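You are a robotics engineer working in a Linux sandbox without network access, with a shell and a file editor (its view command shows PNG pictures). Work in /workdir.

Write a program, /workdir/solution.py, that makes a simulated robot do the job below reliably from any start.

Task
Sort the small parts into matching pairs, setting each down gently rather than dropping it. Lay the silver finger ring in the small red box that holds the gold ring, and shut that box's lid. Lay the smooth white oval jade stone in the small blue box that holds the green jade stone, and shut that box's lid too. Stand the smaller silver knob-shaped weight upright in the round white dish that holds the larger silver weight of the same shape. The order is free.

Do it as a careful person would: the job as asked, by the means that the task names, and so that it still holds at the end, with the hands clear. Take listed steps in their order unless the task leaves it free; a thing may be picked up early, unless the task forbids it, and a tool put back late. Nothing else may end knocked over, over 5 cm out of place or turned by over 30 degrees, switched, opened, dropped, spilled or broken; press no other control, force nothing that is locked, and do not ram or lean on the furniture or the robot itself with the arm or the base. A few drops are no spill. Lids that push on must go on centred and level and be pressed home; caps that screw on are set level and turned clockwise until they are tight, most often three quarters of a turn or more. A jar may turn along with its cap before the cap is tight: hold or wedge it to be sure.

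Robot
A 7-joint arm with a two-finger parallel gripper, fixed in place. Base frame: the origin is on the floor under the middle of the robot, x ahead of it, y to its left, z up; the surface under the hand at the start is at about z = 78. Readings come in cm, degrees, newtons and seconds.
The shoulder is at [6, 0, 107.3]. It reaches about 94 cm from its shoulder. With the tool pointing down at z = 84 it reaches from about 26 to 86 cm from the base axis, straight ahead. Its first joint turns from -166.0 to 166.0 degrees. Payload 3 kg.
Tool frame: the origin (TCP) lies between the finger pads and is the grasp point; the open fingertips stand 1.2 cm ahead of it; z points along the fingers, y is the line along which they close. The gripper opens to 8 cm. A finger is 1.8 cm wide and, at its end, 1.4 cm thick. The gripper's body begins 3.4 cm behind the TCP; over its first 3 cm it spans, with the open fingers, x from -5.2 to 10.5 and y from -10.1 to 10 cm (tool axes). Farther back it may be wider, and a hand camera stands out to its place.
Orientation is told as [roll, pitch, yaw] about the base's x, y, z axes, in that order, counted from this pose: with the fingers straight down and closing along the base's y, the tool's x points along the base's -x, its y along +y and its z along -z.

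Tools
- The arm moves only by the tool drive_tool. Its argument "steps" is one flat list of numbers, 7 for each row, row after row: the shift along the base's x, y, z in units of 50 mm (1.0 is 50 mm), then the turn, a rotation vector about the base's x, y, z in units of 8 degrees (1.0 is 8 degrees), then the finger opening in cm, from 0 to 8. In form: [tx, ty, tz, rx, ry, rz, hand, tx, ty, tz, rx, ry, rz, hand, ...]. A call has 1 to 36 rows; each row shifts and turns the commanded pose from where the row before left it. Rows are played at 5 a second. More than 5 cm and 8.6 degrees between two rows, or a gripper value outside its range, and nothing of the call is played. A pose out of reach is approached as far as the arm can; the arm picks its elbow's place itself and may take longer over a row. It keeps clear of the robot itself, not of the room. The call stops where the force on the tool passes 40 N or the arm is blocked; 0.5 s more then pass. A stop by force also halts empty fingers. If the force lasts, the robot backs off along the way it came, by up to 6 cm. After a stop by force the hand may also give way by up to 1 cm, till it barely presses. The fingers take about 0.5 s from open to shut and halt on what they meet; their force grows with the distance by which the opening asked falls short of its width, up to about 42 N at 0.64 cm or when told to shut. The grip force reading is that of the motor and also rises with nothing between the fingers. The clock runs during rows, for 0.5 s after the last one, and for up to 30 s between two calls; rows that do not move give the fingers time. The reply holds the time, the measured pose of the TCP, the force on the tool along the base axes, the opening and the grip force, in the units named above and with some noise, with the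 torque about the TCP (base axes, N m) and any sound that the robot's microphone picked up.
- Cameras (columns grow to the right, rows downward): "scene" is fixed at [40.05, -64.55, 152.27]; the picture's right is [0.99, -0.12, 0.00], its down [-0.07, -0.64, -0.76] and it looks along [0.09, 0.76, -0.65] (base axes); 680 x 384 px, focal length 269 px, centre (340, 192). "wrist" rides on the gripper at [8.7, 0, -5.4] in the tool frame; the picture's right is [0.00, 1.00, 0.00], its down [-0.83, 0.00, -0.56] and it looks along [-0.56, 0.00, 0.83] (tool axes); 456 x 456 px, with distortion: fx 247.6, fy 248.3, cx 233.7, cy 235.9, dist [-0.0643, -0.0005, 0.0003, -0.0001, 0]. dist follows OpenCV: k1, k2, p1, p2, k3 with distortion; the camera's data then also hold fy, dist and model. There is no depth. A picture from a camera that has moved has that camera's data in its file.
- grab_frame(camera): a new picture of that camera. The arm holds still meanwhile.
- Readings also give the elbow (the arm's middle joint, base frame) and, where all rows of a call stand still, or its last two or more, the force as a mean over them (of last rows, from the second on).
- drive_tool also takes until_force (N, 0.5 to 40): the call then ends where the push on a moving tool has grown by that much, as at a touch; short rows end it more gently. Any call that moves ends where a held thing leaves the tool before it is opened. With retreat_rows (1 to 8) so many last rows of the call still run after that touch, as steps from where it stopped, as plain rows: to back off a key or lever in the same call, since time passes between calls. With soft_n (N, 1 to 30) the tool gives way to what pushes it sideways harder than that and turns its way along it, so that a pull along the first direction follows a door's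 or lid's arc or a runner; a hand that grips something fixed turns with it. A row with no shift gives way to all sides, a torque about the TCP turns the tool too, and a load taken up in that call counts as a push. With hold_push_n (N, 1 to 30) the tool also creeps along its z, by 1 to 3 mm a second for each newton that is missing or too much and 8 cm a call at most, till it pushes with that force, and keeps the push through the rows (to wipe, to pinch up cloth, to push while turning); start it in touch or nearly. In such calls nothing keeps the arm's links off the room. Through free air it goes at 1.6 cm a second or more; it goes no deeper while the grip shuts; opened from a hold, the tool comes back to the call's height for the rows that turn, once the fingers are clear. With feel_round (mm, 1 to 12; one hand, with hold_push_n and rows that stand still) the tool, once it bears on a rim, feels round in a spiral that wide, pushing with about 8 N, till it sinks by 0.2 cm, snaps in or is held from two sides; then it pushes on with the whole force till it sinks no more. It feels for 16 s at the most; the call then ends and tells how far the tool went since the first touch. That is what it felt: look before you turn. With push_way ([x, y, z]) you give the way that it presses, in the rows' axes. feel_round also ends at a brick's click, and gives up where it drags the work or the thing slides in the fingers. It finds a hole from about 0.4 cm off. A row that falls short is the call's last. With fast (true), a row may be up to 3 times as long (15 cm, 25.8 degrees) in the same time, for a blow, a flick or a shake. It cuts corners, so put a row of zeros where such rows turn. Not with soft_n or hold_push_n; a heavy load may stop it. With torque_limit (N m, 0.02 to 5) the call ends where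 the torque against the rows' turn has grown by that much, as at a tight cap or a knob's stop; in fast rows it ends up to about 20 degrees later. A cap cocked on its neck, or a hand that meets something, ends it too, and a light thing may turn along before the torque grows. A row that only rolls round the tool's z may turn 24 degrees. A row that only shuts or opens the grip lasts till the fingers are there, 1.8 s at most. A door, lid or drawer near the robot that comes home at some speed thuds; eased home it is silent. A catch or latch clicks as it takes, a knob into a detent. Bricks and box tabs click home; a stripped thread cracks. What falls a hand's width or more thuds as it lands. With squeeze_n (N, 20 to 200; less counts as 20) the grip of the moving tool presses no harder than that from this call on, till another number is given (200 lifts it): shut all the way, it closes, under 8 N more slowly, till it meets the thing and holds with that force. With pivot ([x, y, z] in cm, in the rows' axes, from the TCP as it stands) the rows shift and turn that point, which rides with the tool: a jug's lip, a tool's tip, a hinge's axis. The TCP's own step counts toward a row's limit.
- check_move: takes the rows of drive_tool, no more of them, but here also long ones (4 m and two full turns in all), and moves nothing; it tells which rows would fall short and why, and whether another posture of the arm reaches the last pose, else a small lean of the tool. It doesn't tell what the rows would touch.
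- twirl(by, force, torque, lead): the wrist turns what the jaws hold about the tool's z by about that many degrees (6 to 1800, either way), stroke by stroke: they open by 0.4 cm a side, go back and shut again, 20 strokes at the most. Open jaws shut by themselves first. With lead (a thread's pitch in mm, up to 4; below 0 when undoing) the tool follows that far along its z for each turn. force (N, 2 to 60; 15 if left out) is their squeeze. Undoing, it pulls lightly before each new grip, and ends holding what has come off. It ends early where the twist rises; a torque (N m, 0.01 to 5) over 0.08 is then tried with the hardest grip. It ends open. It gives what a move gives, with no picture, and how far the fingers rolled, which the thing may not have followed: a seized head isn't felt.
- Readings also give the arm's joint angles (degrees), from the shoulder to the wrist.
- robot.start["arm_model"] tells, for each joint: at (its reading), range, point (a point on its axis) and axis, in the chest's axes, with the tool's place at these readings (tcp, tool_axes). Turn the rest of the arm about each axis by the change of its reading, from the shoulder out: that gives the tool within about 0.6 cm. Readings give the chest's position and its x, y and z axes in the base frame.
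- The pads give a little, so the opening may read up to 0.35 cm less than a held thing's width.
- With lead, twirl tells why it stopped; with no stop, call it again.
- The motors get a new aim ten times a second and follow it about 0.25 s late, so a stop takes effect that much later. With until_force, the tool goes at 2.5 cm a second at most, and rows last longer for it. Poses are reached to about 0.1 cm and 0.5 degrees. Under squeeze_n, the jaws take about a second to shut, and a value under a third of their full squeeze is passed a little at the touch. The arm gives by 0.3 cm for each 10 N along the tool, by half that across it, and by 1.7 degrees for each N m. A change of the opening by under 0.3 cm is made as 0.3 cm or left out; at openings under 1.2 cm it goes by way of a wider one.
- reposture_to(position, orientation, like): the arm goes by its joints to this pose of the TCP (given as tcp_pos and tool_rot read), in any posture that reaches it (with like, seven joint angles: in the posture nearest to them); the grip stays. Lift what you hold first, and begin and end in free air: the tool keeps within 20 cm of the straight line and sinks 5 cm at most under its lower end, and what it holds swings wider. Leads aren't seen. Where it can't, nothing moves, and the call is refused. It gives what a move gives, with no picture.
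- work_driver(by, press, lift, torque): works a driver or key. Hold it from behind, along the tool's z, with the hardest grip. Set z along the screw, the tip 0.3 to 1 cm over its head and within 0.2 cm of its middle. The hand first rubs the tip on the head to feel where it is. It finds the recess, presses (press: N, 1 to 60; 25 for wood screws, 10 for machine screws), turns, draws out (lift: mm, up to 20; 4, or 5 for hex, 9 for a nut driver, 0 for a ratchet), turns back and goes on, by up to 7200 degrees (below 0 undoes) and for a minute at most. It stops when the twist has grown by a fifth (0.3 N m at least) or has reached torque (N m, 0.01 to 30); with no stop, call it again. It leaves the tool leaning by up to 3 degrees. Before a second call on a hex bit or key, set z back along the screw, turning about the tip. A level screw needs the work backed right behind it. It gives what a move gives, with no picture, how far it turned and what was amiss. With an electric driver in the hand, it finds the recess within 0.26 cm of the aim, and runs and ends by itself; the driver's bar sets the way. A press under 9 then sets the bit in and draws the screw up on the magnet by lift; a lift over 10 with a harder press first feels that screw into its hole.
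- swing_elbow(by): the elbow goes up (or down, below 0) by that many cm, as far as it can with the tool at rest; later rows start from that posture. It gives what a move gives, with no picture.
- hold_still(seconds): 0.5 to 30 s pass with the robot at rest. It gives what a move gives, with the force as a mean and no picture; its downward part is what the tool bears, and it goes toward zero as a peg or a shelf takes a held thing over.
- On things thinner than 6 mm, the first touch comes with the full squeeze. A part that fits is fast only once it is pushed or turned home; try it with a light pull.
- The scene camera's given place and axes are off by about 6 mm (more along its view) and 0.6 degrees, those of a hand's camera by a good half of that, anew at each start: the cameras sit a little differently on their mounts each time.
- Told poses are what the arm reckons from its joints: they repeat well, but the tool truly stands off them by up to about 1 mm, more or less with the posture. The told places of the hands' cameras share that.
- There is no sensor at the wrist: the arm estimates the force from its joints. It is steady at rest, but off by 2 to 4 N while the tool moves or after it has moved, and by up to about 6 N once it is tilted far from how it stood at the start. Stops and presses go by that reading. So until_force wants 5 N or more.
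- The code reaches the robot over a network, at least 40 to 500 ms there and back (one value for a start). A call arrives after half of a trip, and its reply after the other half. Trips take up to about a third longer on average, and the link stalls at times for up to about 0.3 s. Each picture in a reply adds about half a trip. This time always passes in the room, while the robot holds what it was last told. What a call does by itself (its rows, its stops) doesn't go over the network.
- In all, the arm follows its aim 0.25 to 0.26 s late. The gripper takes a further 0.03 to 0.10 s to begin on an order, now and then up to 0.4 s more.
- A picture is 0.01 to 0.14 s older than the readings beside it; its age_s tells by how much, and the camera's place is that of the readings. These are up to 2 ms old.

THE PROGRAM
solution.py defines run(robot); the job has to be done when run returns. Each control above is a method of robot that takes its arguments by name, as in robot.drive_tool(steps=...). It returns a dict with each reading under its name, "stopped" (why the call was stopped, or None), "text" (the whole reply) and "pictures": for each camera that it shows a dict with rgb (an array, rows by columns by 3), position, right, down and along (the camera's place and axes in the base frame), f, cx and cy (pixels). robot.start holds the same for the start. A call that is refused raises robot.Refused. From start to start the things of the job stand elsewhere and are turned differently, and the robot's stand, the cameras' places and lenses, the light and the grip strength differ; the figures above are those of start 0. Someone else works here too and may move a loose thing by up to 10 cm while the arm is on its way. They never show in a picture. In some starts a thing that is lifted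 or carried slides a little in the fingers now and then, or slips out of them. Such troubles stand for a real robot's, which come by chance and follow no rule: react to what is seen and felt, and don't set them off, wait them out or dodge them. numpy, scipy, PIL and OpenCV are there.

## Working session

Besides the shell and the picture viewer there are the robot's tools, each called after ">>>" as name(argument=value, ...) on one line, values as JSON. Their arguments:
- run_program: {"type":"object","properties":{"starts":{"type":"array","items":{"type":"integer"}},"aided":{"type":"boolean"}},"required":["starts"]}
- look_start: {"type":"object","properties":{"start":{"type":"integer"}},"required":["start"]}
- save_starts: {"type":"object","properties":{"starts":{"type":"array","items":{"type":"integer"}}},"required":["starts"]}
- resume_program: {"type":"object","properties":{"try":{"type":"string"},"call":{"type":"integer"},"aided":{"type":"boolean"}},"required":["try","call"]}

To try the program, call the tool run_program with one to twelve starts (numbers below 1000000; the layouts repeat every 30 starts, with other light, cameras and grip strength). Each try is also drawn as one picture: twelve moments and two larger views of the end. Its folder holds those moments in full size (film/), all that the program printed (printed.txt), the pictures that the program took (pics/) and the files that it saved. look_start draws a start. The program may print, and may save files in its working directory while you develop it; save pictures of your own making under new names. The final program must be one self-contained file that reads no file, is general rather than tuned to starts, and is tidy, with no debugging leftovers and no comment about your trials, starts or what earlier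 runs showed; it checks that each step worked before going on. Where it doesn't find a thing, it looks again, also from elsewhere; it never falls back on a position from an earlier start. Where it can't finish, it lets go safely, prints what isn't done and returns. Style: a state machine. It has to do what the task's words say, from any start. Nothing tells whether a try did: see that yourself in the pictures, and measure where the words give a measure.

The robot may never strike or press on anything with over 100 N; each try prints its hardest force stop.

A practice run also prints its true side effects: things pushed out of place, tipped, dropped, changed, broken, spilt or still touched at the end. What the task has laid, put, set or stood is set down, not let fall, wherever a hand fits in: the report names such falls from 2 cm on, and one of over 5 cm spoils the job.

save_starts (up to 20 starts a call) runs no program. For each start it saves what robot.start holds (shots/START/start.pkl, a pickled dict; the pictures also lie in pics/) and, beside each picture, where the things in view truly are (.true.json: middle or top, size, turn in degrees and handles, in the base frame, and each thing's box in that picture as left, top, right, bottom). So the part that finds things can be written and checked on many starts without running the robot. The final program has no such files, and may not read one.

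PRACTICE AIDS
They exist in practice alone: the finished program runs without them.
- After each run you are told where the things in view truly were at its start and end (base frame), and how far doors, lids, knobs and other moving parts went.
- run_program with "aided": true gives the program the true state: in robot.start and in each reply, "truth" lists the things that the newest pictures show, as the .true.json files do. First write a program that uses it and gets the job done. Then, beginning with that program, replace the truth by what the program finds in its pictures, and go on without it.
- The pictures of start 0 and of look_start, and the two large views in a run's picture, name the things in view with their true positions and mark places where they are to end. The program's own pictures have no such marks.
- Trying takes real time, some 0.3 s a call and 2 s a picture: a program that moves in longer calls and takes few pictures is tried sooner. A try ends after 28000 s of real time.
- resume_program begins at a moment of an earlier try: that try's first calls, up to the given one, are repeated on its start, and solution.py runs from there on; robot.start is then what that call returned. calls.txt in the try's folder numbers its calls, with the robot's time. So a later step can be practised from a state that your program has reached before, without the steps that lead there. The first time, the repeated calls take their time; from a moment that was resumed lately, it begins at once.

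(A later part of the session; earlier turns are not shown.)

View /workdir/runs/045_start2165/film.png

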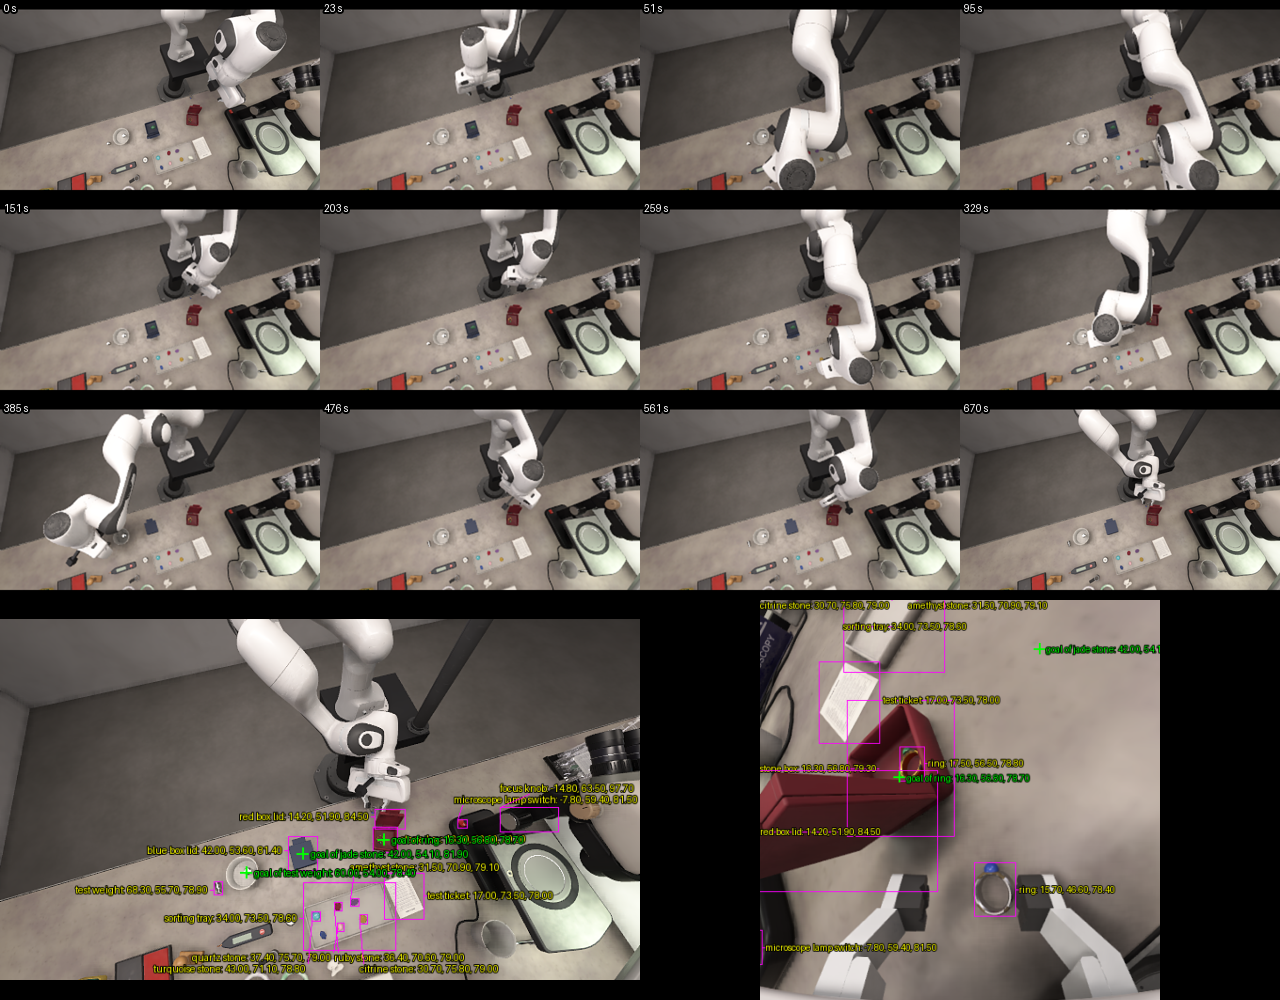

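```bash
cd /workdir && wc -l src/*.py && cat src/a_*.py src/b_*.py
```

```text
  121 src/a_base.py
  135 src/b_shapes.py
  286 src/c_vision.py
  142 src/d_arm.py
  226 src/e_scene.py
  255 src/f_plan.py
  435 src/g_job.py
 1600 total
"""Pairs the small parts: silver ring to the red box, white jade to the blue box, small weight to the dish.

The wrist camera surveys the bench, every thing is found by fitting its outline to the pictures, and each
grasp, set-down and route is chosen against a height map of what was seen. A state machine (Sorter) does
one pairing after the other and checks each step. Lengths are in cm and angles in degrees.

A thing's pose is (x, y, z of its foot, yaw). A tool pose is (x, y, z, yaw, lean): the hand camera rides
behind the heading `yaw`, and a positive lean swings the fingertips forward along that heading.
"""
import contextlib
import copy
import functools
import itertools
from dataclasses import dataclass, field, replace

import cv2
import numpy as np
from scipy.ndimage import label, maximum_filter, morphological_gradient
from scipy.optimize import least_squares
from scipy.spatial import cKDTree
from scipy.spatial.transform import Rotation

TABLE = 78.0
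SHOULDER = np.array([6.0, 0.0, 107.3])
UP = np.array([0.0, 0.0, 1.0])


class Setback(Exception):
    """A step did not work out; the state machine decides how to go on."""


# ---------------------------------------------------------------- geometry

def heading(angle):
    """Level unit vectors (x, y, 0) at the given angles."""
    angle = np.radians(angle)
    return np.stack([np.cos(angle), np.sin(angle), 0 * angle], -1)


def azimuth(point):
    offset = np.asarray(point)[..., :2] - SHOULDER[:2]
    return np.degrees(np.arctan2(offset[..., 1], offset[..., 0]))


def spacing(a, b):
    """Level distance between points."""
    return np.linalg.norm(np.asarray(a)[..., :2] - np.asarray(b)[..., :2], axis=-1)


def wrapped(angle, centre=0.0):
    return (angle - centre + 180) % 360 - 180 + centre


def skew(a, b):
    """The angle between the lines along which two poses point."""
    return wrapped(2 * (a[3] - b[3])) / 2


def turn(axis, angle):
    return Rotation.from_euler(axis, angle, degrees=True).as_matrix()


def tool_axes(yaw, lean):
    return turn("z", yaw) @ turn("y", -lean) @ np.diag([-1.0, 1.0, -1.0])


def placed(points, pose):
    """Points of a thing's own frame in the base frame."""
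    return np.asarray(points) @ turn("z", pose[3]).T + pose[:3]


def span(low, high, step):
    """Even steps of at most `step` from low to high, both included."""
    return np.linspace(low, high, int(np.ceil(abs(high - low) / step - 1e-9)) + 1)


def lattice(*axes):
    return np.stack(np.meshgrid(*axes, indexing="ij"), -1).reshape(-1, len(axes))


def disk(radius):
    size = 2 * round(radius) + 1
    return cv2.getStructuringElement(cv2.MORPH_ELLIPSE, (size, size))


def block(x, y, z, step=0.1):
    return lattice(span(*x, step), span(*y, step), span(*z, step))


def lathe(*profile, step=0.07):
    """Points on the surface of revolution through the (radius, height) pairs."""
    profile = np.array(profile, float)
    rows = [profile[:1]] + [np.linspace(a, b, 2 + int(np.linalg.norm(b - a) / step))
                            for a, b in zip(profile, profile[1:])]
    return np.vstack([r * heading(span(0, 360, min(15, 57 * step / max(r, step)))) + z * UP
                      for r, z in np.vstack(rows)])


def pebble(length, width, height, step=0.07):
    """Points on an ellipsoid that rests on z = 0."""
    arc = np.radians(span(0, 180, 22.5))
    return lathe(*zip(np.sin(arc) / 2, (1 - np.cos(arc)) / 2), step=step / length) * [length, width, height]


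def fingers(opening, step):
    """Points of the two fingers in the tool frame: a straight tip, then a shank that thickens."""
    tip = block((-0.9, 0.9), (0, 1.4), (-0.7, 1.2), step)
    shank = block((-1.0, 1.0), (0, 1), (-3.4, -0.7), step / 2.7)
    shank[:, 1] *= np.interp(shank[:, 2], (-3.4, -0.7), (2.7, 1.4))
    finger = np.vstack([tip, shank]) + [0, opening / 2, 0]
    return [finger, finger * [1, -1, 1]]


HAND_BODY = np.vstack([
    block((-2.8, 2.8), (-10.2, 10.2), (-4.6, -3.4), 0.4),
    block((-3.3, 3.3), (-10.2, 10.2), (-10.0, -4.6), 0.4),
    block((-5.35, 7.0), (-3.0, 3.0), (-10.0, -4.5), 0.4),
    block((6.8, 11.5), (-2.0, 2.0), (-9.0, -4.4), 0.4),
    block((-6.0, 6.0), (-6.0, 6.0), (-30.0, -10.0), 0.5)])


# ---------------------------------------------------------------- the things

def ramp(value, zero, one):
    return np.clip((value - zero) / (one - zero), 0, 1)


# Paints: how well (0 to 1) a pixel's log red, green and blue, relative to the bench, fit a material.
PAINTS = {
    "red": lambda r, g, b: ramp(r - np.maximum(g, b), 0.15, 0.3),
    "blue": lambda r, g, b: ramp(b - np.maximum(r, g), 0.05, 0.15) * ramp(r, -0.3, -0.6),
    "green": lambda r, g, b: ramp(g - np.maximum(r, b), 0.03, 0.12),
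    "gold": lambda r, g, b: ramp(g - b, 0.0, 0.2),
    "silver": lambda r, g, b: ramp(np.ptp([r, g, b], axis=0), 0.32, 0.17) * ramp(g, -1.7, -1.1),
    "polished": lambda r, g, b: PAINTS["silver"](r, g, b) * ramp(morphological_gradient(g, 5), 0.15, 0.4),
    "glint": lambda r, g, b: (ramp(morphological_gradient(g, 9), 0.25, 0.6) * ramp(maximum_filter(g, 9), -0.6, -0.2)
                              * ramp(np.ptp([r, g, b], axis=0), 0.9, 0.4)),
    "litter": lambda r, g, b: np.maximum(ramp(np.ptp([r, g, b], axis=0), 0.12, 0.28), ramp(g, -0.8, -1.2)),
    "white": lambda r, g, b: ramp(np.abs(g - r - 0.03) + np.abs(g - b) / 3, 0.12, 0.07) * ramp(g, -0.6, -0.2),
    "sapphire": lambda r, g, b: ramp(b - np.maximum(r, g), 0.1, 0.28),
    "bench": lambda r, g, b: ramp(np.ptp([r, g, b], axis=0), 0.32, 0.17) * ramp(g, -1.2, -0.8),
    "plain": lambda r, g, b: PAINTS["bench"](r, g, b) * ramp(morphological_gradient(g, 3), 0.15, 0.06),
    "pale": lambda r, g, b: ramp(np.ptp([r, g, b], axis=0), 0.32, 0.17) * ramp(g, -0.9, -0.25),
    "shade": lambda r, g, b: (r + g + b) / 3,
    "tint": lambda r, g, b: g - 0.7 * r - 0.3 * b,
    "black": lambda r, g, b: ramp(np.max([r, g, b], axis=0), -1.0, -1.4),
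    "any": lambda r, g, b: ramp(g, -9.0, -8.0),
}

FLOOR = 0.4                                # thickness of the floors of boxes, dish and tray
HINGE = np.array([0.0, 3.6, 2.7])          # in a box's frame; the lid opens toward +y
LID_TOP = 1.2                              # the shut lid's top above the hinge
LID_OPEN = 105
TRAY_HALF = np.array([12.0, 5.5])
COARSE = 99.0                              # a step that leaves only the corners of a solid


@dataclass(eq=False)
class Shape:
    """One way a thing can look."""
    surface: np.ndarray      # dense points, for collisions
    solids: list             # (points of a convex solid, its paint, how far out that shows), the uppermost first
    radius: float            # of the roughly round blot that it makes ...
    level: float             # ... at this height
    paint: str = None        # of that blot, if its colour alone gives it away
    ground: str = "bench"    # the paint all around it
    tint: float = 0          # by how much it is greener than that
    period: float = 0        # it looks the same after this turn; 0 if it is round
    least: float = 0.2       # the lowest outline score that counts as a find
    tilt: float = 0          # of a box's lid, or of a weight that has fallen over
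    grips: list = ()         # (height at which the pads take it, height of the fingertips, what that costs)
    grip_turns: list = ()    # (the tool's yaw against the thing's, what that costs)
    slimmest: float = 0      # the jaws do not hold it at a smaller opening
    slide_cost: float = np.inf      # of sliding it to a better place before it is taken
    smooth: bool = False     # it squirts out from under leaning pads unless it sits square and near their steep edge


def box_shape(paint, angle):
    def lid(step):
        parts = block((-2, 2), (-8.6, -7.1), (0.55, 0.95), step), block((-3.5, 3.5), (-7.1, -0.1), (0, 1.1), step)
        return [part @ turn("x", -angle).T + HINGE for part in parts]

    base = block((-3.5, 3.5), (-3.5, 3.5), (2.6, 2.6), 0.07)
    base[np.linalg.norm(np.maximum(np.abs(base[:, :2]) - 2.7, 0), axis=1) < 0.49, 2] = FLOOR
    mouth = block((-3.15, 3.15), (-3.15, 3.15), (2.55, 2.55), COARSE)
    solids = lid(COARSE) + [mouth, block((-3.44, 3.44), (-3.44, 3.44), (0.1, 2.55), COARSE)]
    return Shape(np.vstack([base, *lid(0.1)]), [(solid, paint, 0.8) for solid in solids],
                 radius=3.9, level=2.0, paint=paint, ground="any", period=360, least=0.26, tilt=angle)


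def ring_shape(band_paint, gem_paint):
    gem = pebble(0.75, 0.75, 0.8) + [0, -1.22, 0]
    solids = [(lathe((0.88, 0.52)), None, 0.4), (lathe((1.11, 0.52)), band_paint, 0.9), (gem, gem_paint, 0.5)]
    return Shape(np.vstack([lathe((0.9, 0.6), (1.1, 0.6), (1.1, 0)), gem]), solids,
                 radius=1.1, level=0.4, period=360, least=0.21, grips=[(0.4, 0, 0)], slimmest=1.6, slide_cost=12,
                 grip_turns=[(end + off, 0.03 * abs(off) + 6 * (abs(off) > 24))
                             for end in (90, 270) for off in (*range(-24, 25, 8), -45, 45, -68, 68, 90)])


def jade_shape(size, paint, tint):
    return Shape(pebble(*size), [(pebble(*size, step=0.4), paint, 0.7)], radius=(size[0] + size[1]) / 4,
                 level=size[2] / 2, ground="pale", tint=tint, period=180, least=0.37, grips=[(size[2] / 2, 0, 0)],
                 grip_turns=[(end + off, 0.004 * off ** 2) for end in (0, 180) for off in (*range(-45, 46, 5), 90)],
                 slimmest=1.3, slide_cost=1, smooth=True)


def tray_shape():
    points = block(*((-half, half) for half in TRAY_HALF), (1.2, 1.2))
    rim = points[(np.abs(points[:, :2]) > TRAY_HALF - 0.35).any(1)]
    return Shape(rim, [], radius=2.0, level=1.1, period=180, least=0.48)


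def weight_shape(scale):
    top, knob, body = [(0.58, 3.22)], [(0.73, 3.12), (0.73, 2.9)], [(0.89, 2.2), (0.89, 0)]
    solids = [(lathe(*part, step=COARSE) * scale, "silver" if part is body else "polished", 0.8)
              for part in (top, knob, body[:1], body)]
    return Shape(lathe((0, 3.2), *top, *knob, *body) * scale, solids, radius=0.8 * scale, level=2.6 * scale,
                 ground="plain", least=0.135, grips=[(1.9, 1.15, 0), (3.0, 2.3, 4), (3.0, 2.55, 6)],
                 slimmest=1.0, grip_turns=[(angle, 0) for angle in range(0, 360, 10)])


def fallen_weight_shape():
    """The small weight on its side, with its knob toward +x; mirrored light runs along it in streaks."""
    def laid(*profile, step=COARSE):
        return lathe(*profile, step=step) @ turn("y", 90).T + [-1.5, 0, 0.89]

    knob, body = [(0.45, 3.18), (0.7, 3.0), (0.7, 2.85), (0.45, 2.7)], [(0.87, 2.1), (0.87, 0)]
    solids = [(laid((radius, 0.2), (radius, 1.9)), "glint", 1) for radius in (0.2, 0.5)]
    solids += [(laid(*part), "glint", 0.6) for part in (body, knob)]
    return Shape(laid(*knob, *body, step=0.07), solids, radius=1.1, level=0.89, paint="glint", period=360, least=0.12,
                 tilt=90, grips=[(0.89, 0, 0)], slimmest=1.0,
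                 grip_turns=[(angle, 3 * (angle % 180 > 0) + 3 * (angle % 90 > 0)) for angle in range(0, 360, 15)])


def dish_shape():
    inner, outer, foot = (4.3, 4.1), (4.6, 4.1), (3.9, 0)
    solids = [(lathe(*part, step=COARSE), "silver", 0.6) for part in ([inner], [outer], [outer, foot])]
    surface = lathe((0, FLOOR), (3.55, FLOOR), inner, outer)
    return Shape(surface, solids, radius=4.5, level=4.1, ground="any", least=0.36)


@dataclass(eq=False)
class Thing:
    name: str
    shapes: list                # the ways it can look, the expected one first
    pose: np.ndarray = None     # None while it is not found
    shape: Shape = None

    def looks(self):
        """Until it has been found, a thing is taken to be as expected."""
        return self.shapes if self.shape else self.shapes[:1]

    def points(self):
        return placed(self.shape.surface, self.pose)
```

```bash
cd /workdir && cat src/d_*.py
```

```text
# ---------------------------------------------------------------- the arm

SQUEEZE = 20
POST = 113      # the azimuth at which the arm would meet the post on its stand
UPPER_ARM, FOREARM, FOREARM_KINK, WRIST_OFFSET, FLANGE = 32.66, 39.28, np.radians(12.1), 8.8, 20.7


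def posture(poses):
    """At the tool poses, with the elbow up: the wrist's distance from the shoulder, and its twist off mid-range."""
    poses = np.atleast_2d(poses)
    lean, ahead = np.radians(poses[:, 4:]), heading(poses[:, 3])
    along, front = ahead * np.sin(lean) - UP * np.cos(lean), ahead * np.cos(lean) + UP * np.sin(lean)
    side = np.cross(front, along)
    wrist = flange = poses[:, :3] - FLANGE * along - SHOULDER
    for _ in range(3):
        reach = np.linalg.norm(wrist, axis=1, keepdims=True)
        bend = np.arccos(np.clip((reach ** 2 + FOREARM ** 2 - UPPER_ARM ** 2) / (2 * FOREARM * reach), -1, 1))
        slope = bend + FOREARM_KINK - np.arcsin(wrist[:, 2:] / reach)
        forearm = heading(azimuth(wrist + SHOULDER)) * np.cos(slope) - UP * np.sin(slope)
        twist = np.arctan2(-(forearm * side).sum(1), (forearm * front).sum(1))[:, None]
        wrist = flange - WRIST_OFFSET * (front * np.cos(twist) - side * np.sin(twist))
    return np.linalg.norm(wrist, axis=1), wrapped(np.degrees(twist[:, 0]), poses[:, 3] - azimuth(poses)) - 45


def strain(poses):
    """Cost of the arm's posture at the tool poses; infinite where it cannot take them."""
    reach, twist = np.abs(posture(poses))
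    swing = 20 * ramp(reach, 68, 62)           # a bent arm gains twist by swinging its elbow
    possible = (reach < 71.5) & (twist < 162 + swing) & (spacing(poses, SHOULDER) > 25) & (azimuth(poses) < POST)
    return np.where(possible, 1.5 * np.maximum(reach - 70.4, 0) + 0.08 * np.maximum(twist - 150, 0), np.inf)


def tool_pose(position, yaw, lean=0.0):
    """A tool pose with the yaw counted the way the wrist can turn to it."""
    twist = posture([*position[:3], yaw, lean])[1][0]
    return np.array([*position[:3], yaw + wrapped(twist) - twist, lean])


def raised(pose, height):
    return np.array([*pose[:2], height, *pose[3:]])


def between(a, b, shift, angle):
    """The poses after a on the way to b, at most `shift` and `angle` apart."""
    count = max(1, np.linalg.norm((b - a)[:3]) / shift, np.linalg.norm((b - a)[3:]) / angle)
    return np.linspace(a, b, int(np.ceil(count)) + 1)[1:]


class Arm:
    def __init__(self, robot):
        self.robot, self.reading = robot, robot.start
        self.mount = np.zeros(6)
        self.opening = 8.0          # as last commanded
        self.load = None            # points of the held part in the tool frame
        self.clicks = 0
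        self._adopt_reading()

    def _adopt_reading(self):
        """Takes the measured pose as the one that the next rows start from."""
        position = self.reading["tcp_pos"]
        self.axes = turn("xyz", self.reading["tool_rot"]) @ tool_axes(0, 0)
        yaw = np.degrees(np.arctan2(-self.axes[0, 1], self.axes[1, 1]))
        yaw = wrapped(yaw, azimuth(position) - self.reading["joint angles"][6])
        self.pose = np.array([*position, yaw, np.degrees(np.arcsin(self.axes[:, 2] @ heading(yaw)))])

    @property
    def width(self):
        return self.reading["gripper_width"]

    def _call(self, control, **arguments):
        try:
            self.reading = control(**arguments)
        except self.robot.Refused as refusal:
            raise Setback(f"the robot refused: {refusal}") from refusal
        self.clicks += "click" in self.reading["text"]

    def _play(self, poses, **options):
        """Drives through the poses; False if the robot stopped before the last."""
        for first in range(0, len(poses), 36):
            rows, position, axes = [], self.pose[:3], self.axes
            for pose in poses[first:first + 36]:
                spin = Rotation.from_matrix(tool_axes(*pose[3:]) @ axes.T).as_rotvec(degrees=True)
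                rows += [*(pose[:3] - position) / 5, *spin / 8, self.opening]
                position, axes = pose[:3], tool_axes(*pose[3:])
            self._call(self.robot.drive_tool, steps=[float(value) for value in rows], squeeze_n=SQUEEZE, **options)
            self._adopt_reading()
            if self.reading["stopped"] or np.linalg.norm(position - self.pose[:3]) > 0.6:
                return False
            self.pose += 0.6 * (pose - self.pose)       # each move ends a little off at random
            self.axes = tool_axes(*self.pose[3:])
        return True

    def _through(self, goals, pace, angle=7.0):
        ends = [self.pose, *goals]
        return np.vstack([between(a, b, pace, angle) for a, b in zip(ends, ends[1:])])

    def move(self, *goals, pace=3.0):
        """Moves through the goals, `pace` cm a row."""
        if not self._play(self._through(goals, pace)):
            raise Setback(self.reading["stopped"] or "the arm fell short of its goal")

    def feel(self, *goals, force=6, pace=0.3):
        """Moves through the goals until the tool meets something; True if it did."""
        return not self._play(self._through(goals, pace), until_force=force)

    def rise(self, height):
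        """Goes straight up, after a touch too."""
        if self.pose[2] < height - 2:
            self._play(self._through([raised(self.pose, self.pose[2] + 2)], 0.7))
            if np.linalg.norm(self.pose[:3] - self.reading["tcp_pos"]) > 0.2:
                self._adopt_reading()
        if self.pose[2] < height:
            self.move(raised(self.pose, height), pace=2.0)

    def grip(self, opening):
        if opening != self.opening:
            self.opening = float(np.clip(opening, 0, 8))
            self._play([self.pose] * 2)

    def reposture(self, goal):
        """Goes to a nearby goal in free air: by the joints, which keeps the elbow up, or else straight."""
        like = np.array(self.reading["joint angles"])
        like[::2] = azimuth(goal), 0, 0, azimuth(goal) - goal[3]
        try:
            self._call(self.robot.reposture_to, position=goal[:3].tolist(), like=like.tolist(),
                       orientation=[0.0, -float(goal[4]), float(wrapped(goal[3]))])
            self._adopt_reading()
        except Setback:
            self.move(goal)

    def cruise(self, *goals):
        """Makes a long move in legs, undoing the sideways drift of the elbow, which would shorten the reach."""
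        for goal in self._through(goals, 22, 90):
            self.move(goal, pace=3.0 if self.load is None else 2.0)
            if abs(self.reading["joint angles"][2]) > 22 and abs(posture(goal)[1][0]) < 145:
                self._call(self.robot.swing_elbow, by=15)

    def look(self):
        picture = self.robot.grab_frame(camera="wrist")["pictures"]["wrist"]
        return View(picture, self.width, self.mount, self.load)
```

```bash
cd /workdir && cat src/f_*.py
```

```text
# ---------------------------------------------------------------- planning

# Clearances that are tried, and what it costs to go without each.
FINGER_MARGINS, FINGER_COSTS = np.array([0.1, 0.2, 0.3, 0.5, 0.8]), np.array([np.inf, 3, 1.5, 0.7, 0.3])
BODY_MARGINS, BODY_COSTS = np.array([0.6, 1.2, 1.8, 2.8, 5.2]), np.array([np.inf, 3, 2, 1.2, 0.5])
BODY_HEADROOM = np.array([0.35, 0.7, 1.1, 1.5, 1.5])
CRUISE = TABLE + 15          # the tool's height on its way, clear of the open lids
CLOSE_LOOK = 5.0             # the last picture is taken this far above a goal
TIP_GAP = 0.08               # between the fingertips and the ground in a grasp
LEANS = (0, 5, 10, 15, 20, 25, -10, -15, -20, -25, -30, -35, -40, -45)


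class Relief:
    """Height maps of a cloud of points, one for each margin by which it is grown sideways."""

    def __init__(self, points, cell, margins):
        points = points if len(points) else TABLE * UP[None]
        self.cell, self.corner = cell, points[:, :2].min(0) - margins[-1] - 1
        cells = np.round((points[:, :2] - self.corner) / cell).astype(int)
        top = np.full(cells.max(0) + int((margins[-1] + 1) / cell), TABLE, np.float32)
        np.maximum.at(top, tuple(cells.T), points[:, 2].astype(np.float32))
        self.size = top.shape
        self.maps = np.stack([cv2.dilate(top, disk(margin / cell)).ravel() for margin in margins])

    def lowest(self, underside, positions, yaw):
        """Per position and margin, the lowest tool height at which `underside` stays above the map."""
        middles = ((np.asarray(positions)[:, :2] - self.corner) / self.cell + 0.5).astype(np.float32)
        offsets = (underside @ turn("z", yaw).T / self.cell).astype(np.float32)
        x, y = (np.clip(middles[:, k, None] + offsets[:, k], 0, self.size[k] - 1).astype(int) for k in (0, 1))
        return (self.maps.take(x * self.size[1] + y, axis=1) - underside[:, 2].astype(np.float32)).max(2).T


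def underside(points, lean, cell):
    """The lowest of the tool-frame points in each cell of the ground, with the tool at yaw 0."""
    points = points @ tool_axes(0, lean).T
    cells = np.floor(points[:, :2] / cell).astype(int) @ [1, 1000]
    order = np.lexsort((points[:, 2] - 0.01 * np.abs(points[:, :2]).sum(1), cells))
    return points[order[np.unique(cells[order], return_index=True)[1]]]


@functools.lru_cache(maxsize=None)
def body_underside(lean):
    return underside(HAND_BODY, lean, 1.0)


@functools.lru_cache(maxsize=None)
def finger_underside(lean, opening):
    return underside(np.vstack(fingers(opening, 0.15)), lean, 0.25)


@functools.lru_cache(maxsize=None)
def gap_underside(lean, opening):
    return underside(block((-0.9, 0.9), (-opening / 2, opening / 2), (-0.7, 1.2), 0.15), lean, 0.25)


def tip_depth(lean):
    """How far the fingertips' lowest edge lies below the TCP."""
    return 1.2 * np.cos(np.radians(lean)) + 0.9 * abs(np.sin(np.radians(lean)))


def pad_span(lean, bite):
    """The pads' level section `bite` above their lowest edge: how far its middle lies ahead of the TCP, its length."""
    sin, cos = abs(np.sin(np.radians(lean))), np.cos(np.radians(lean))
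    length = min(bite / max(sin, 0.01), 1.8) / cos
    return np.sign(lean) * (1.2 * sin - 0.9 * cos - bite * sin / cos + length / 2), length


def settling(part, tool):
    """By how much the closing jaws would turn the part: an oval stone lines up with them, unless taken by its ends."""
    askew = skew(part.pose, tool)
    return askew if part.shape.smooth and abs(askew) < 60 else 0


def righting(part, tool):
    """The change of the tool's lean that would bring the held part upright."""
    return part.shape.tilt * round(heading(part.pose[3]) @ heading(tool[3])) * (abs(skew(part.pose, tool)) < 8)


@dataclass(order=True)
class Plan:
    cost: float
    pose: np.ndarray = field(compare=False)
    opening: float = field(compare=False, default=0.0)
    width: float = field(compare=False, default=0.0)       # of what the jaws are to close on
    slide_to: np.ndarray = field(compare=False, default=None)       # where the tool ends if it only slides the part


class Planner:
    """Chooses tool poses and routes in the scene as it stands, for a tool that is now at `start`."""

    def __init__(self, scene, start):
        self.scene, self.start, points = scene, start, scene.points()
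        self.fine, self.coarse = Relief(points, 0.1, FINGER_MARGINS), Relief(points, 0.3, BODY_MARGINS)
        self.others = Relief(scene.points(without=scene.parts), 0.1, [0.1])
        self.shadows, self.litter = Relief(scene.shadows, 0.5, [1.0]), Relief(scene.litter, 0.1, [0.1, 0.4])

    def hand_cost(self, poses):
        """Cost of the posture and of the hand's body being close to things, for equally turned poses."""
        body = body_underside(round(poses[0, 4]))
        tight = poses[:, 2:3] < self.coarse.lowest(body, poses, poses[0, 3]) + BODY_HEADROOM
        doubtful = poses[:, 2] < self.shadows.lowest(body, poses, poses[0, 3])[:, 0]
        effort = 0.003 * abs(poses[0, 3] - self.start[3]) + 0.05 * abs(poses[0, 4])
        awkward = np.maximum(strain(poses), np.minimum(strain(poses * [1, 1, 0, 1, 1] + [0, 0, CRUISE, 0, 0]), 4))
        return awkward + np.where(tight, BODY_COSTS, 0).sum(1) + 2.5 * doubtful + effort

    def finger_cost(self, poses, opening):
        """Cost of the fingers being close to things, or of anything but a part lying between them."""
        def touches(relief, shape):
            return poses[:, 2:3] < relief.lowest(shape(round(poses[0, 4]), round(opening, 1)), poses, poses[0, 3])

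        littered = touches(self.litter, finger_underside) | touches(self.litter, gap_underside)
        tight = touches(self.fine, finger_underside) | touches(self.others, gap_underside)
        return np.where(tight, FINGER_COSTS, 0).sum(1) + littered @ [12, 3]

    def grasp(self, part, lean, grip, misses):
        """The best way to take the part at this lean and with this one of its grips, unlike the ways that failed."""
        best, shape, (level, tips, grip_cost) = Plan(np.inf, None), part.shape, grip
        middle, length = pad_span(lean, level - tips - TIP_GAP)
        middle -= 0.25 * shape.smooth * np.sign(lean) * ramp(abs(lean), 8, 18)
        offsets = lattice(np.array([0, -0.25, 0.25]) * ramp(length, 1.3, 1.8), [0, -0.15, 0.15], [0])
        hold_cost = grip_cost + (2 + 2 * shape.smooth) * max(1.8 - length, 0) + np.abs(offsets) @ [2, 2, 0]
        offsets += [-middle, 0, tips + TIP_GAP + tip_depth(lean)]
        for angle, awkwardness in shape.grip_turns:
            poses = np.tile(tool_pose(part.pose, part.pose[3] + angle, lean), (len(offsets), 1))
            poses[:, :3] = placed(offsets, poses[0])
            repeats = sum(ramp(abs(skew(poses[0], miss)), 50, 0) for miss in misses if spacing(miss, poses[0]) < 2)
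            squirts = abs(lean) > 17 and abs(settling(part, poses[0])) > 17
            costs = awkwardness + hold_cost + 6 * (repeats + squirts) + self.hand_cost(poses)
            width = 2 * np.abs(shape.surface @ heading(angle + 90)).max()
            for spare in (0.5, 0.7, 1.1, 1.8) if costs.min() < best.cost else ():
                total = costs + self.finger_cost(poses, width + spare)
                best = min(best, Plan(total.min(), poses[total.argmin()], round(width + spare, 1), width))
        return best

    def roomier(self, part):
        """The pose to which the part had best be slid: clear of its neighbours, in easy reach, end on to the arm."""
        around = np.vstack([self.scene.points(without=[part]), self.scene.litter])
        around = around[(spacing(around, part.pose) < 10) & (around[:, 2] > part.pose[2] + 0.3), :2]
        spots = placed(block((-4, 4), (-4, 4), (0, 0), 0.5), part.pose)
        room = np.minimum(cKDTree(around).query(np.linspace(part.pose[:3], spots, 12)[..., :2])[0], 3.5)
        costs = 0.15 * spacing(spots, part.pose) + 4 * ramp(spacing(spots, SHOULDER), 76, 86) - 3 * room[-1]
        costs += 2 * self.scene.drop_risk(spots, None)
        spot = spots[np.where(room.min(0) > min(room[0, 0], 1.6) - 0.1, costs, np.inf).argmin()]
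        spin = np.clip(skew([*spot, azimuth(spot)], part.pose), -45, 45) if part.shape.smooth else 0
        return np.array([*spot, part.pose[3] + spin])

    def slide(self, part, goal):
        """The best way to bring the part to the goal under the shut fingertips, which press just behind its top."""
        best, change = Plan(np.inf, None), goal - part.pose
        top = raised(part.pose, part.points()[:, 2].max())[:3] - 0.25 * change[:3] / max(spacing(goal, part.pose), 1)
        for yaw, lean in itertools.product(range(0, 360, 15), (0, 15, 25, -15, -25)):
            edge = [0.9 * np.sign(lean), 0, 1.2]
            first = tool_pose(top - tool_axes(yaw, lean) @ edge, yaw, lean)
            last = np.array([*top + change[:3] - tool_axes(yaw + change[3], lean) @ edge, first[3] + change[3], lean])
            ends = [pose[None] + [0, 0, 0.15, 0, 0] for pose in (first, last)]
            cost = max(self.hand_cost(poses)[0] + self.finger_cost(poses, 0)[0] for poses in ends)
            best = min(best, Plan(cost, first, slide_to=last))
        return best

    def release(self, holder, load, lean, level):
        """The best pose for letting go of `load` in the holder; `level` asks that it stands on the floor."""
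        best, width = Plan(np.inf, None), np.ptp(load[:, 1])
        part, hand = underside(load, lean, 0.25), finger_underside(lean, round(width + 0.45, 1))
        resting = holder.pose[2] + FLOOR - part[:, 2].min()
        ticks = np.arange(-2.4, 2.41, 0.15)
        spots = placed(lattice(ticks, ticks, [0]), holder.pose)
        for angle in np.arange(0, 360, 7.5):
            poses = np.tile(tool_pose(raised(holder.pose, resting), holder.pose[3] + angle, lean), (len(spots), 1))
            poses[:, :2] = spots[:, :2] - (part.mean(0) @ turn("z", poses[0, 3]).T)[:2]
            if self.hand_cost(poses[::61] + [0, 0, 1.2, 0, 0]).min() >= best.cost:
                continue
            alone = self.fine.lowest(part, poses, poses[0, 3])
            fits = alone[:, 0] < resting + (0.05 if level else 1.0)
            if not fits.any():
                continue
            poses, alone = poses[fits], alone[fits]
            heights = np.maximum(alone, self.fine.lowest(hand, poses, poses[0, 3]))
            drops = heights - resting
            costs = np.append(np.cumsum(FINGER_COSTS[:0:-1])[::-1], 0) + 3 * drops + 2 * (alone[:, :1] - resting)
            costs[drops > (0.05 if level else 1.25)] = np.inf
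            poses[:, 2] = heights[np.arange(len(poses)), costs.argmin(1)] + 0.15
            total = costs.min(1) + 0.05 * spacing(poses, holder.pose)
            if total.min() < best.cost:
                poses, total = poses[total < best.cost], total[total < best.cost]
                total += self.hand_cost(poses)
                best = min(best, Plan(total.min(), poses[total.argmin()]))
        return best

    def park(self, load, lean, spots):
        """The best pose for setting `load` down on one of the spots, with room round it for the next grasp."""
        best, part = Plan(np.inf, None), underside(load, lean, 0.25)
        spots = spots[self.coarse.lowest(np.zeros((1, 3)), spots, 0)[:, -2] <= TABLE]
        crowding = (self.coarse.lowest(6 * heading(np.arange(0, 360, 30)), spots, 0) > TABLE + 1.5).sum(1)
        remoteness = 0.1 * np.abs(spacing(spots, SHOULDER) - 55) + 0.05 * spacing(spots, self.start)
        for yaw in np.arange(-300, 330, 15) if len(spots) else ():
            poses = np.tile([0, 0, TABLE - part[:, 2].min(), yaw, lean], (len(spots), 1))
            poses[:, :2] = spots[:, :2]
            total = self.hand_cost(poses) + crowding + remoteness
            best = min(best, Plan(total.min(), poses[total.argmin()]))
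        return best

    def lid_push(self, box):
        """The best pose for the shut fingers to start pushing the box's lid from."""
        best = Plan(np.inf, None)
        for angle, lean in itertools.product(range(0, 360, 15), (0, 10, 20, -10, -20)):
            path = lid_path(box, tool_pose(box.pose, box.pose[3] + angle, lean))
            facing = 1 - np.sin(np.radians(angle))
            cost = self.hand_cost(path[:1])[0] + self.finger_cost(path[:1], 0)[0] + strain(path).max() + 0.6 * facing
            best = min(best, Plan(cost + (self.hand_cost(path).max() > 1e9) * 5, path[0]))
        return best

    def vantage(self, point, used):
        """A pose for looking down on the point, with the camera away from the places `used` before."""
        best = Plan(np.inf, None)
        for yaw, lean, offset in itertools.product(range(0, 360, 15), (0, -15, 15), (3, 7, 12, 18)):
            camera = raised(point, CRUISE)[:3] - offset * heading(yaw)
            pose = tool_pose(raised(camera - tool_axes(yaw, lean) @ CAMERA_SEAT, CRUISE), yaw, lean)
            stale = sum(max(0, 9 - spacing(camera, other)) for other in used)
            best = min(best, Plan(self.hand_cost(pose[None])[0] + 0.15 * offset + stale, pose))
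        return best

    def route(self, goal, holder=None):
        """The poses to go through from the start to the goal at cruising height, with a part if it is for a holder."""
        start, best = self.start, (np.inf, None)
        middle = (start + goal) / 2
        outward, aside = heading(azimuth(middle)), heading(azimuth(SHOULDER + (goal - start)[:3]) + 90)
        spots = [start[:3], goal[:3]]
        spots += [end[:3] + shift * outward for end in (start, middle, goal) for shift in (8, -8, -18)]
        spots += [middle[:3] + shift * aside for shift in (-14, -7, 7, 14) if holder]
        routes = [[goal]] + [[np.append(spot, start[3:]), np.append(spot, goal[3:]), goal] for spot in spots]
        for stops in routes:
            ends = [start, *stops]
            poses = np.vstack([between(a, b, 3, 12) for a, b in zip(ends, ends[1:])])
            lowest = np.vstack([self.coarse.lowest(body_underside(5 * round(pose[4] / 5)), [pose], pose[3])
                                for pose in poses])
            tight = np.where(poses[:, 2:3] < lowest + BODY_HEADROOM, np.minimum(BODY_COSTS, 100), 0).sum(1)
            risk = self.scene.drop_risk(poses, holder).sum() if holder else 0
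            cost = tight.max() + 0.2 * tight.sum() + min(strain(poses).max(), 40) + 0.05 * len(poses) + 0.5 * risk
            best = min(best, (cost, stops), key=lambda option: option[0])
        if best[0] > 100:
            raise Setback("there is no free way")
        return best[1]


def lid_path(box, tool):
    """Poses, turned like `tool`, that lead the shut fingertips along the arc of the lid's back."""
    corners = block((-0.9, 0.9), (-1.4, 1.4), (1.2, 1.2), COARSE) @ tool_axes(tool[3] - box.pose[3], tool[4]).T
    leading = corners[np.argmin(corners[:, 1] + corners[:, 2])] * [0, 1, 1]
    arc = [turn("x", -angle) @ [0, -6.0, LID_TOP] + HINGE for angle in span(min(box.shape.tilt, 90), 4, 5)]
    behind = turn("x", -box.shape.tilt) @ [0, -8.6, 0.95] + HINGE
    start = [0, behind[1] + 0.9, arc[0][2]] if box.shape.tilt > 75 else arc[0] + UP
    positions = placed(np.array([start, *arc]) - leading, box.pose)
    return np.column_stack([positions, np.tile(tool[3:], (len(positions), 1))])
```

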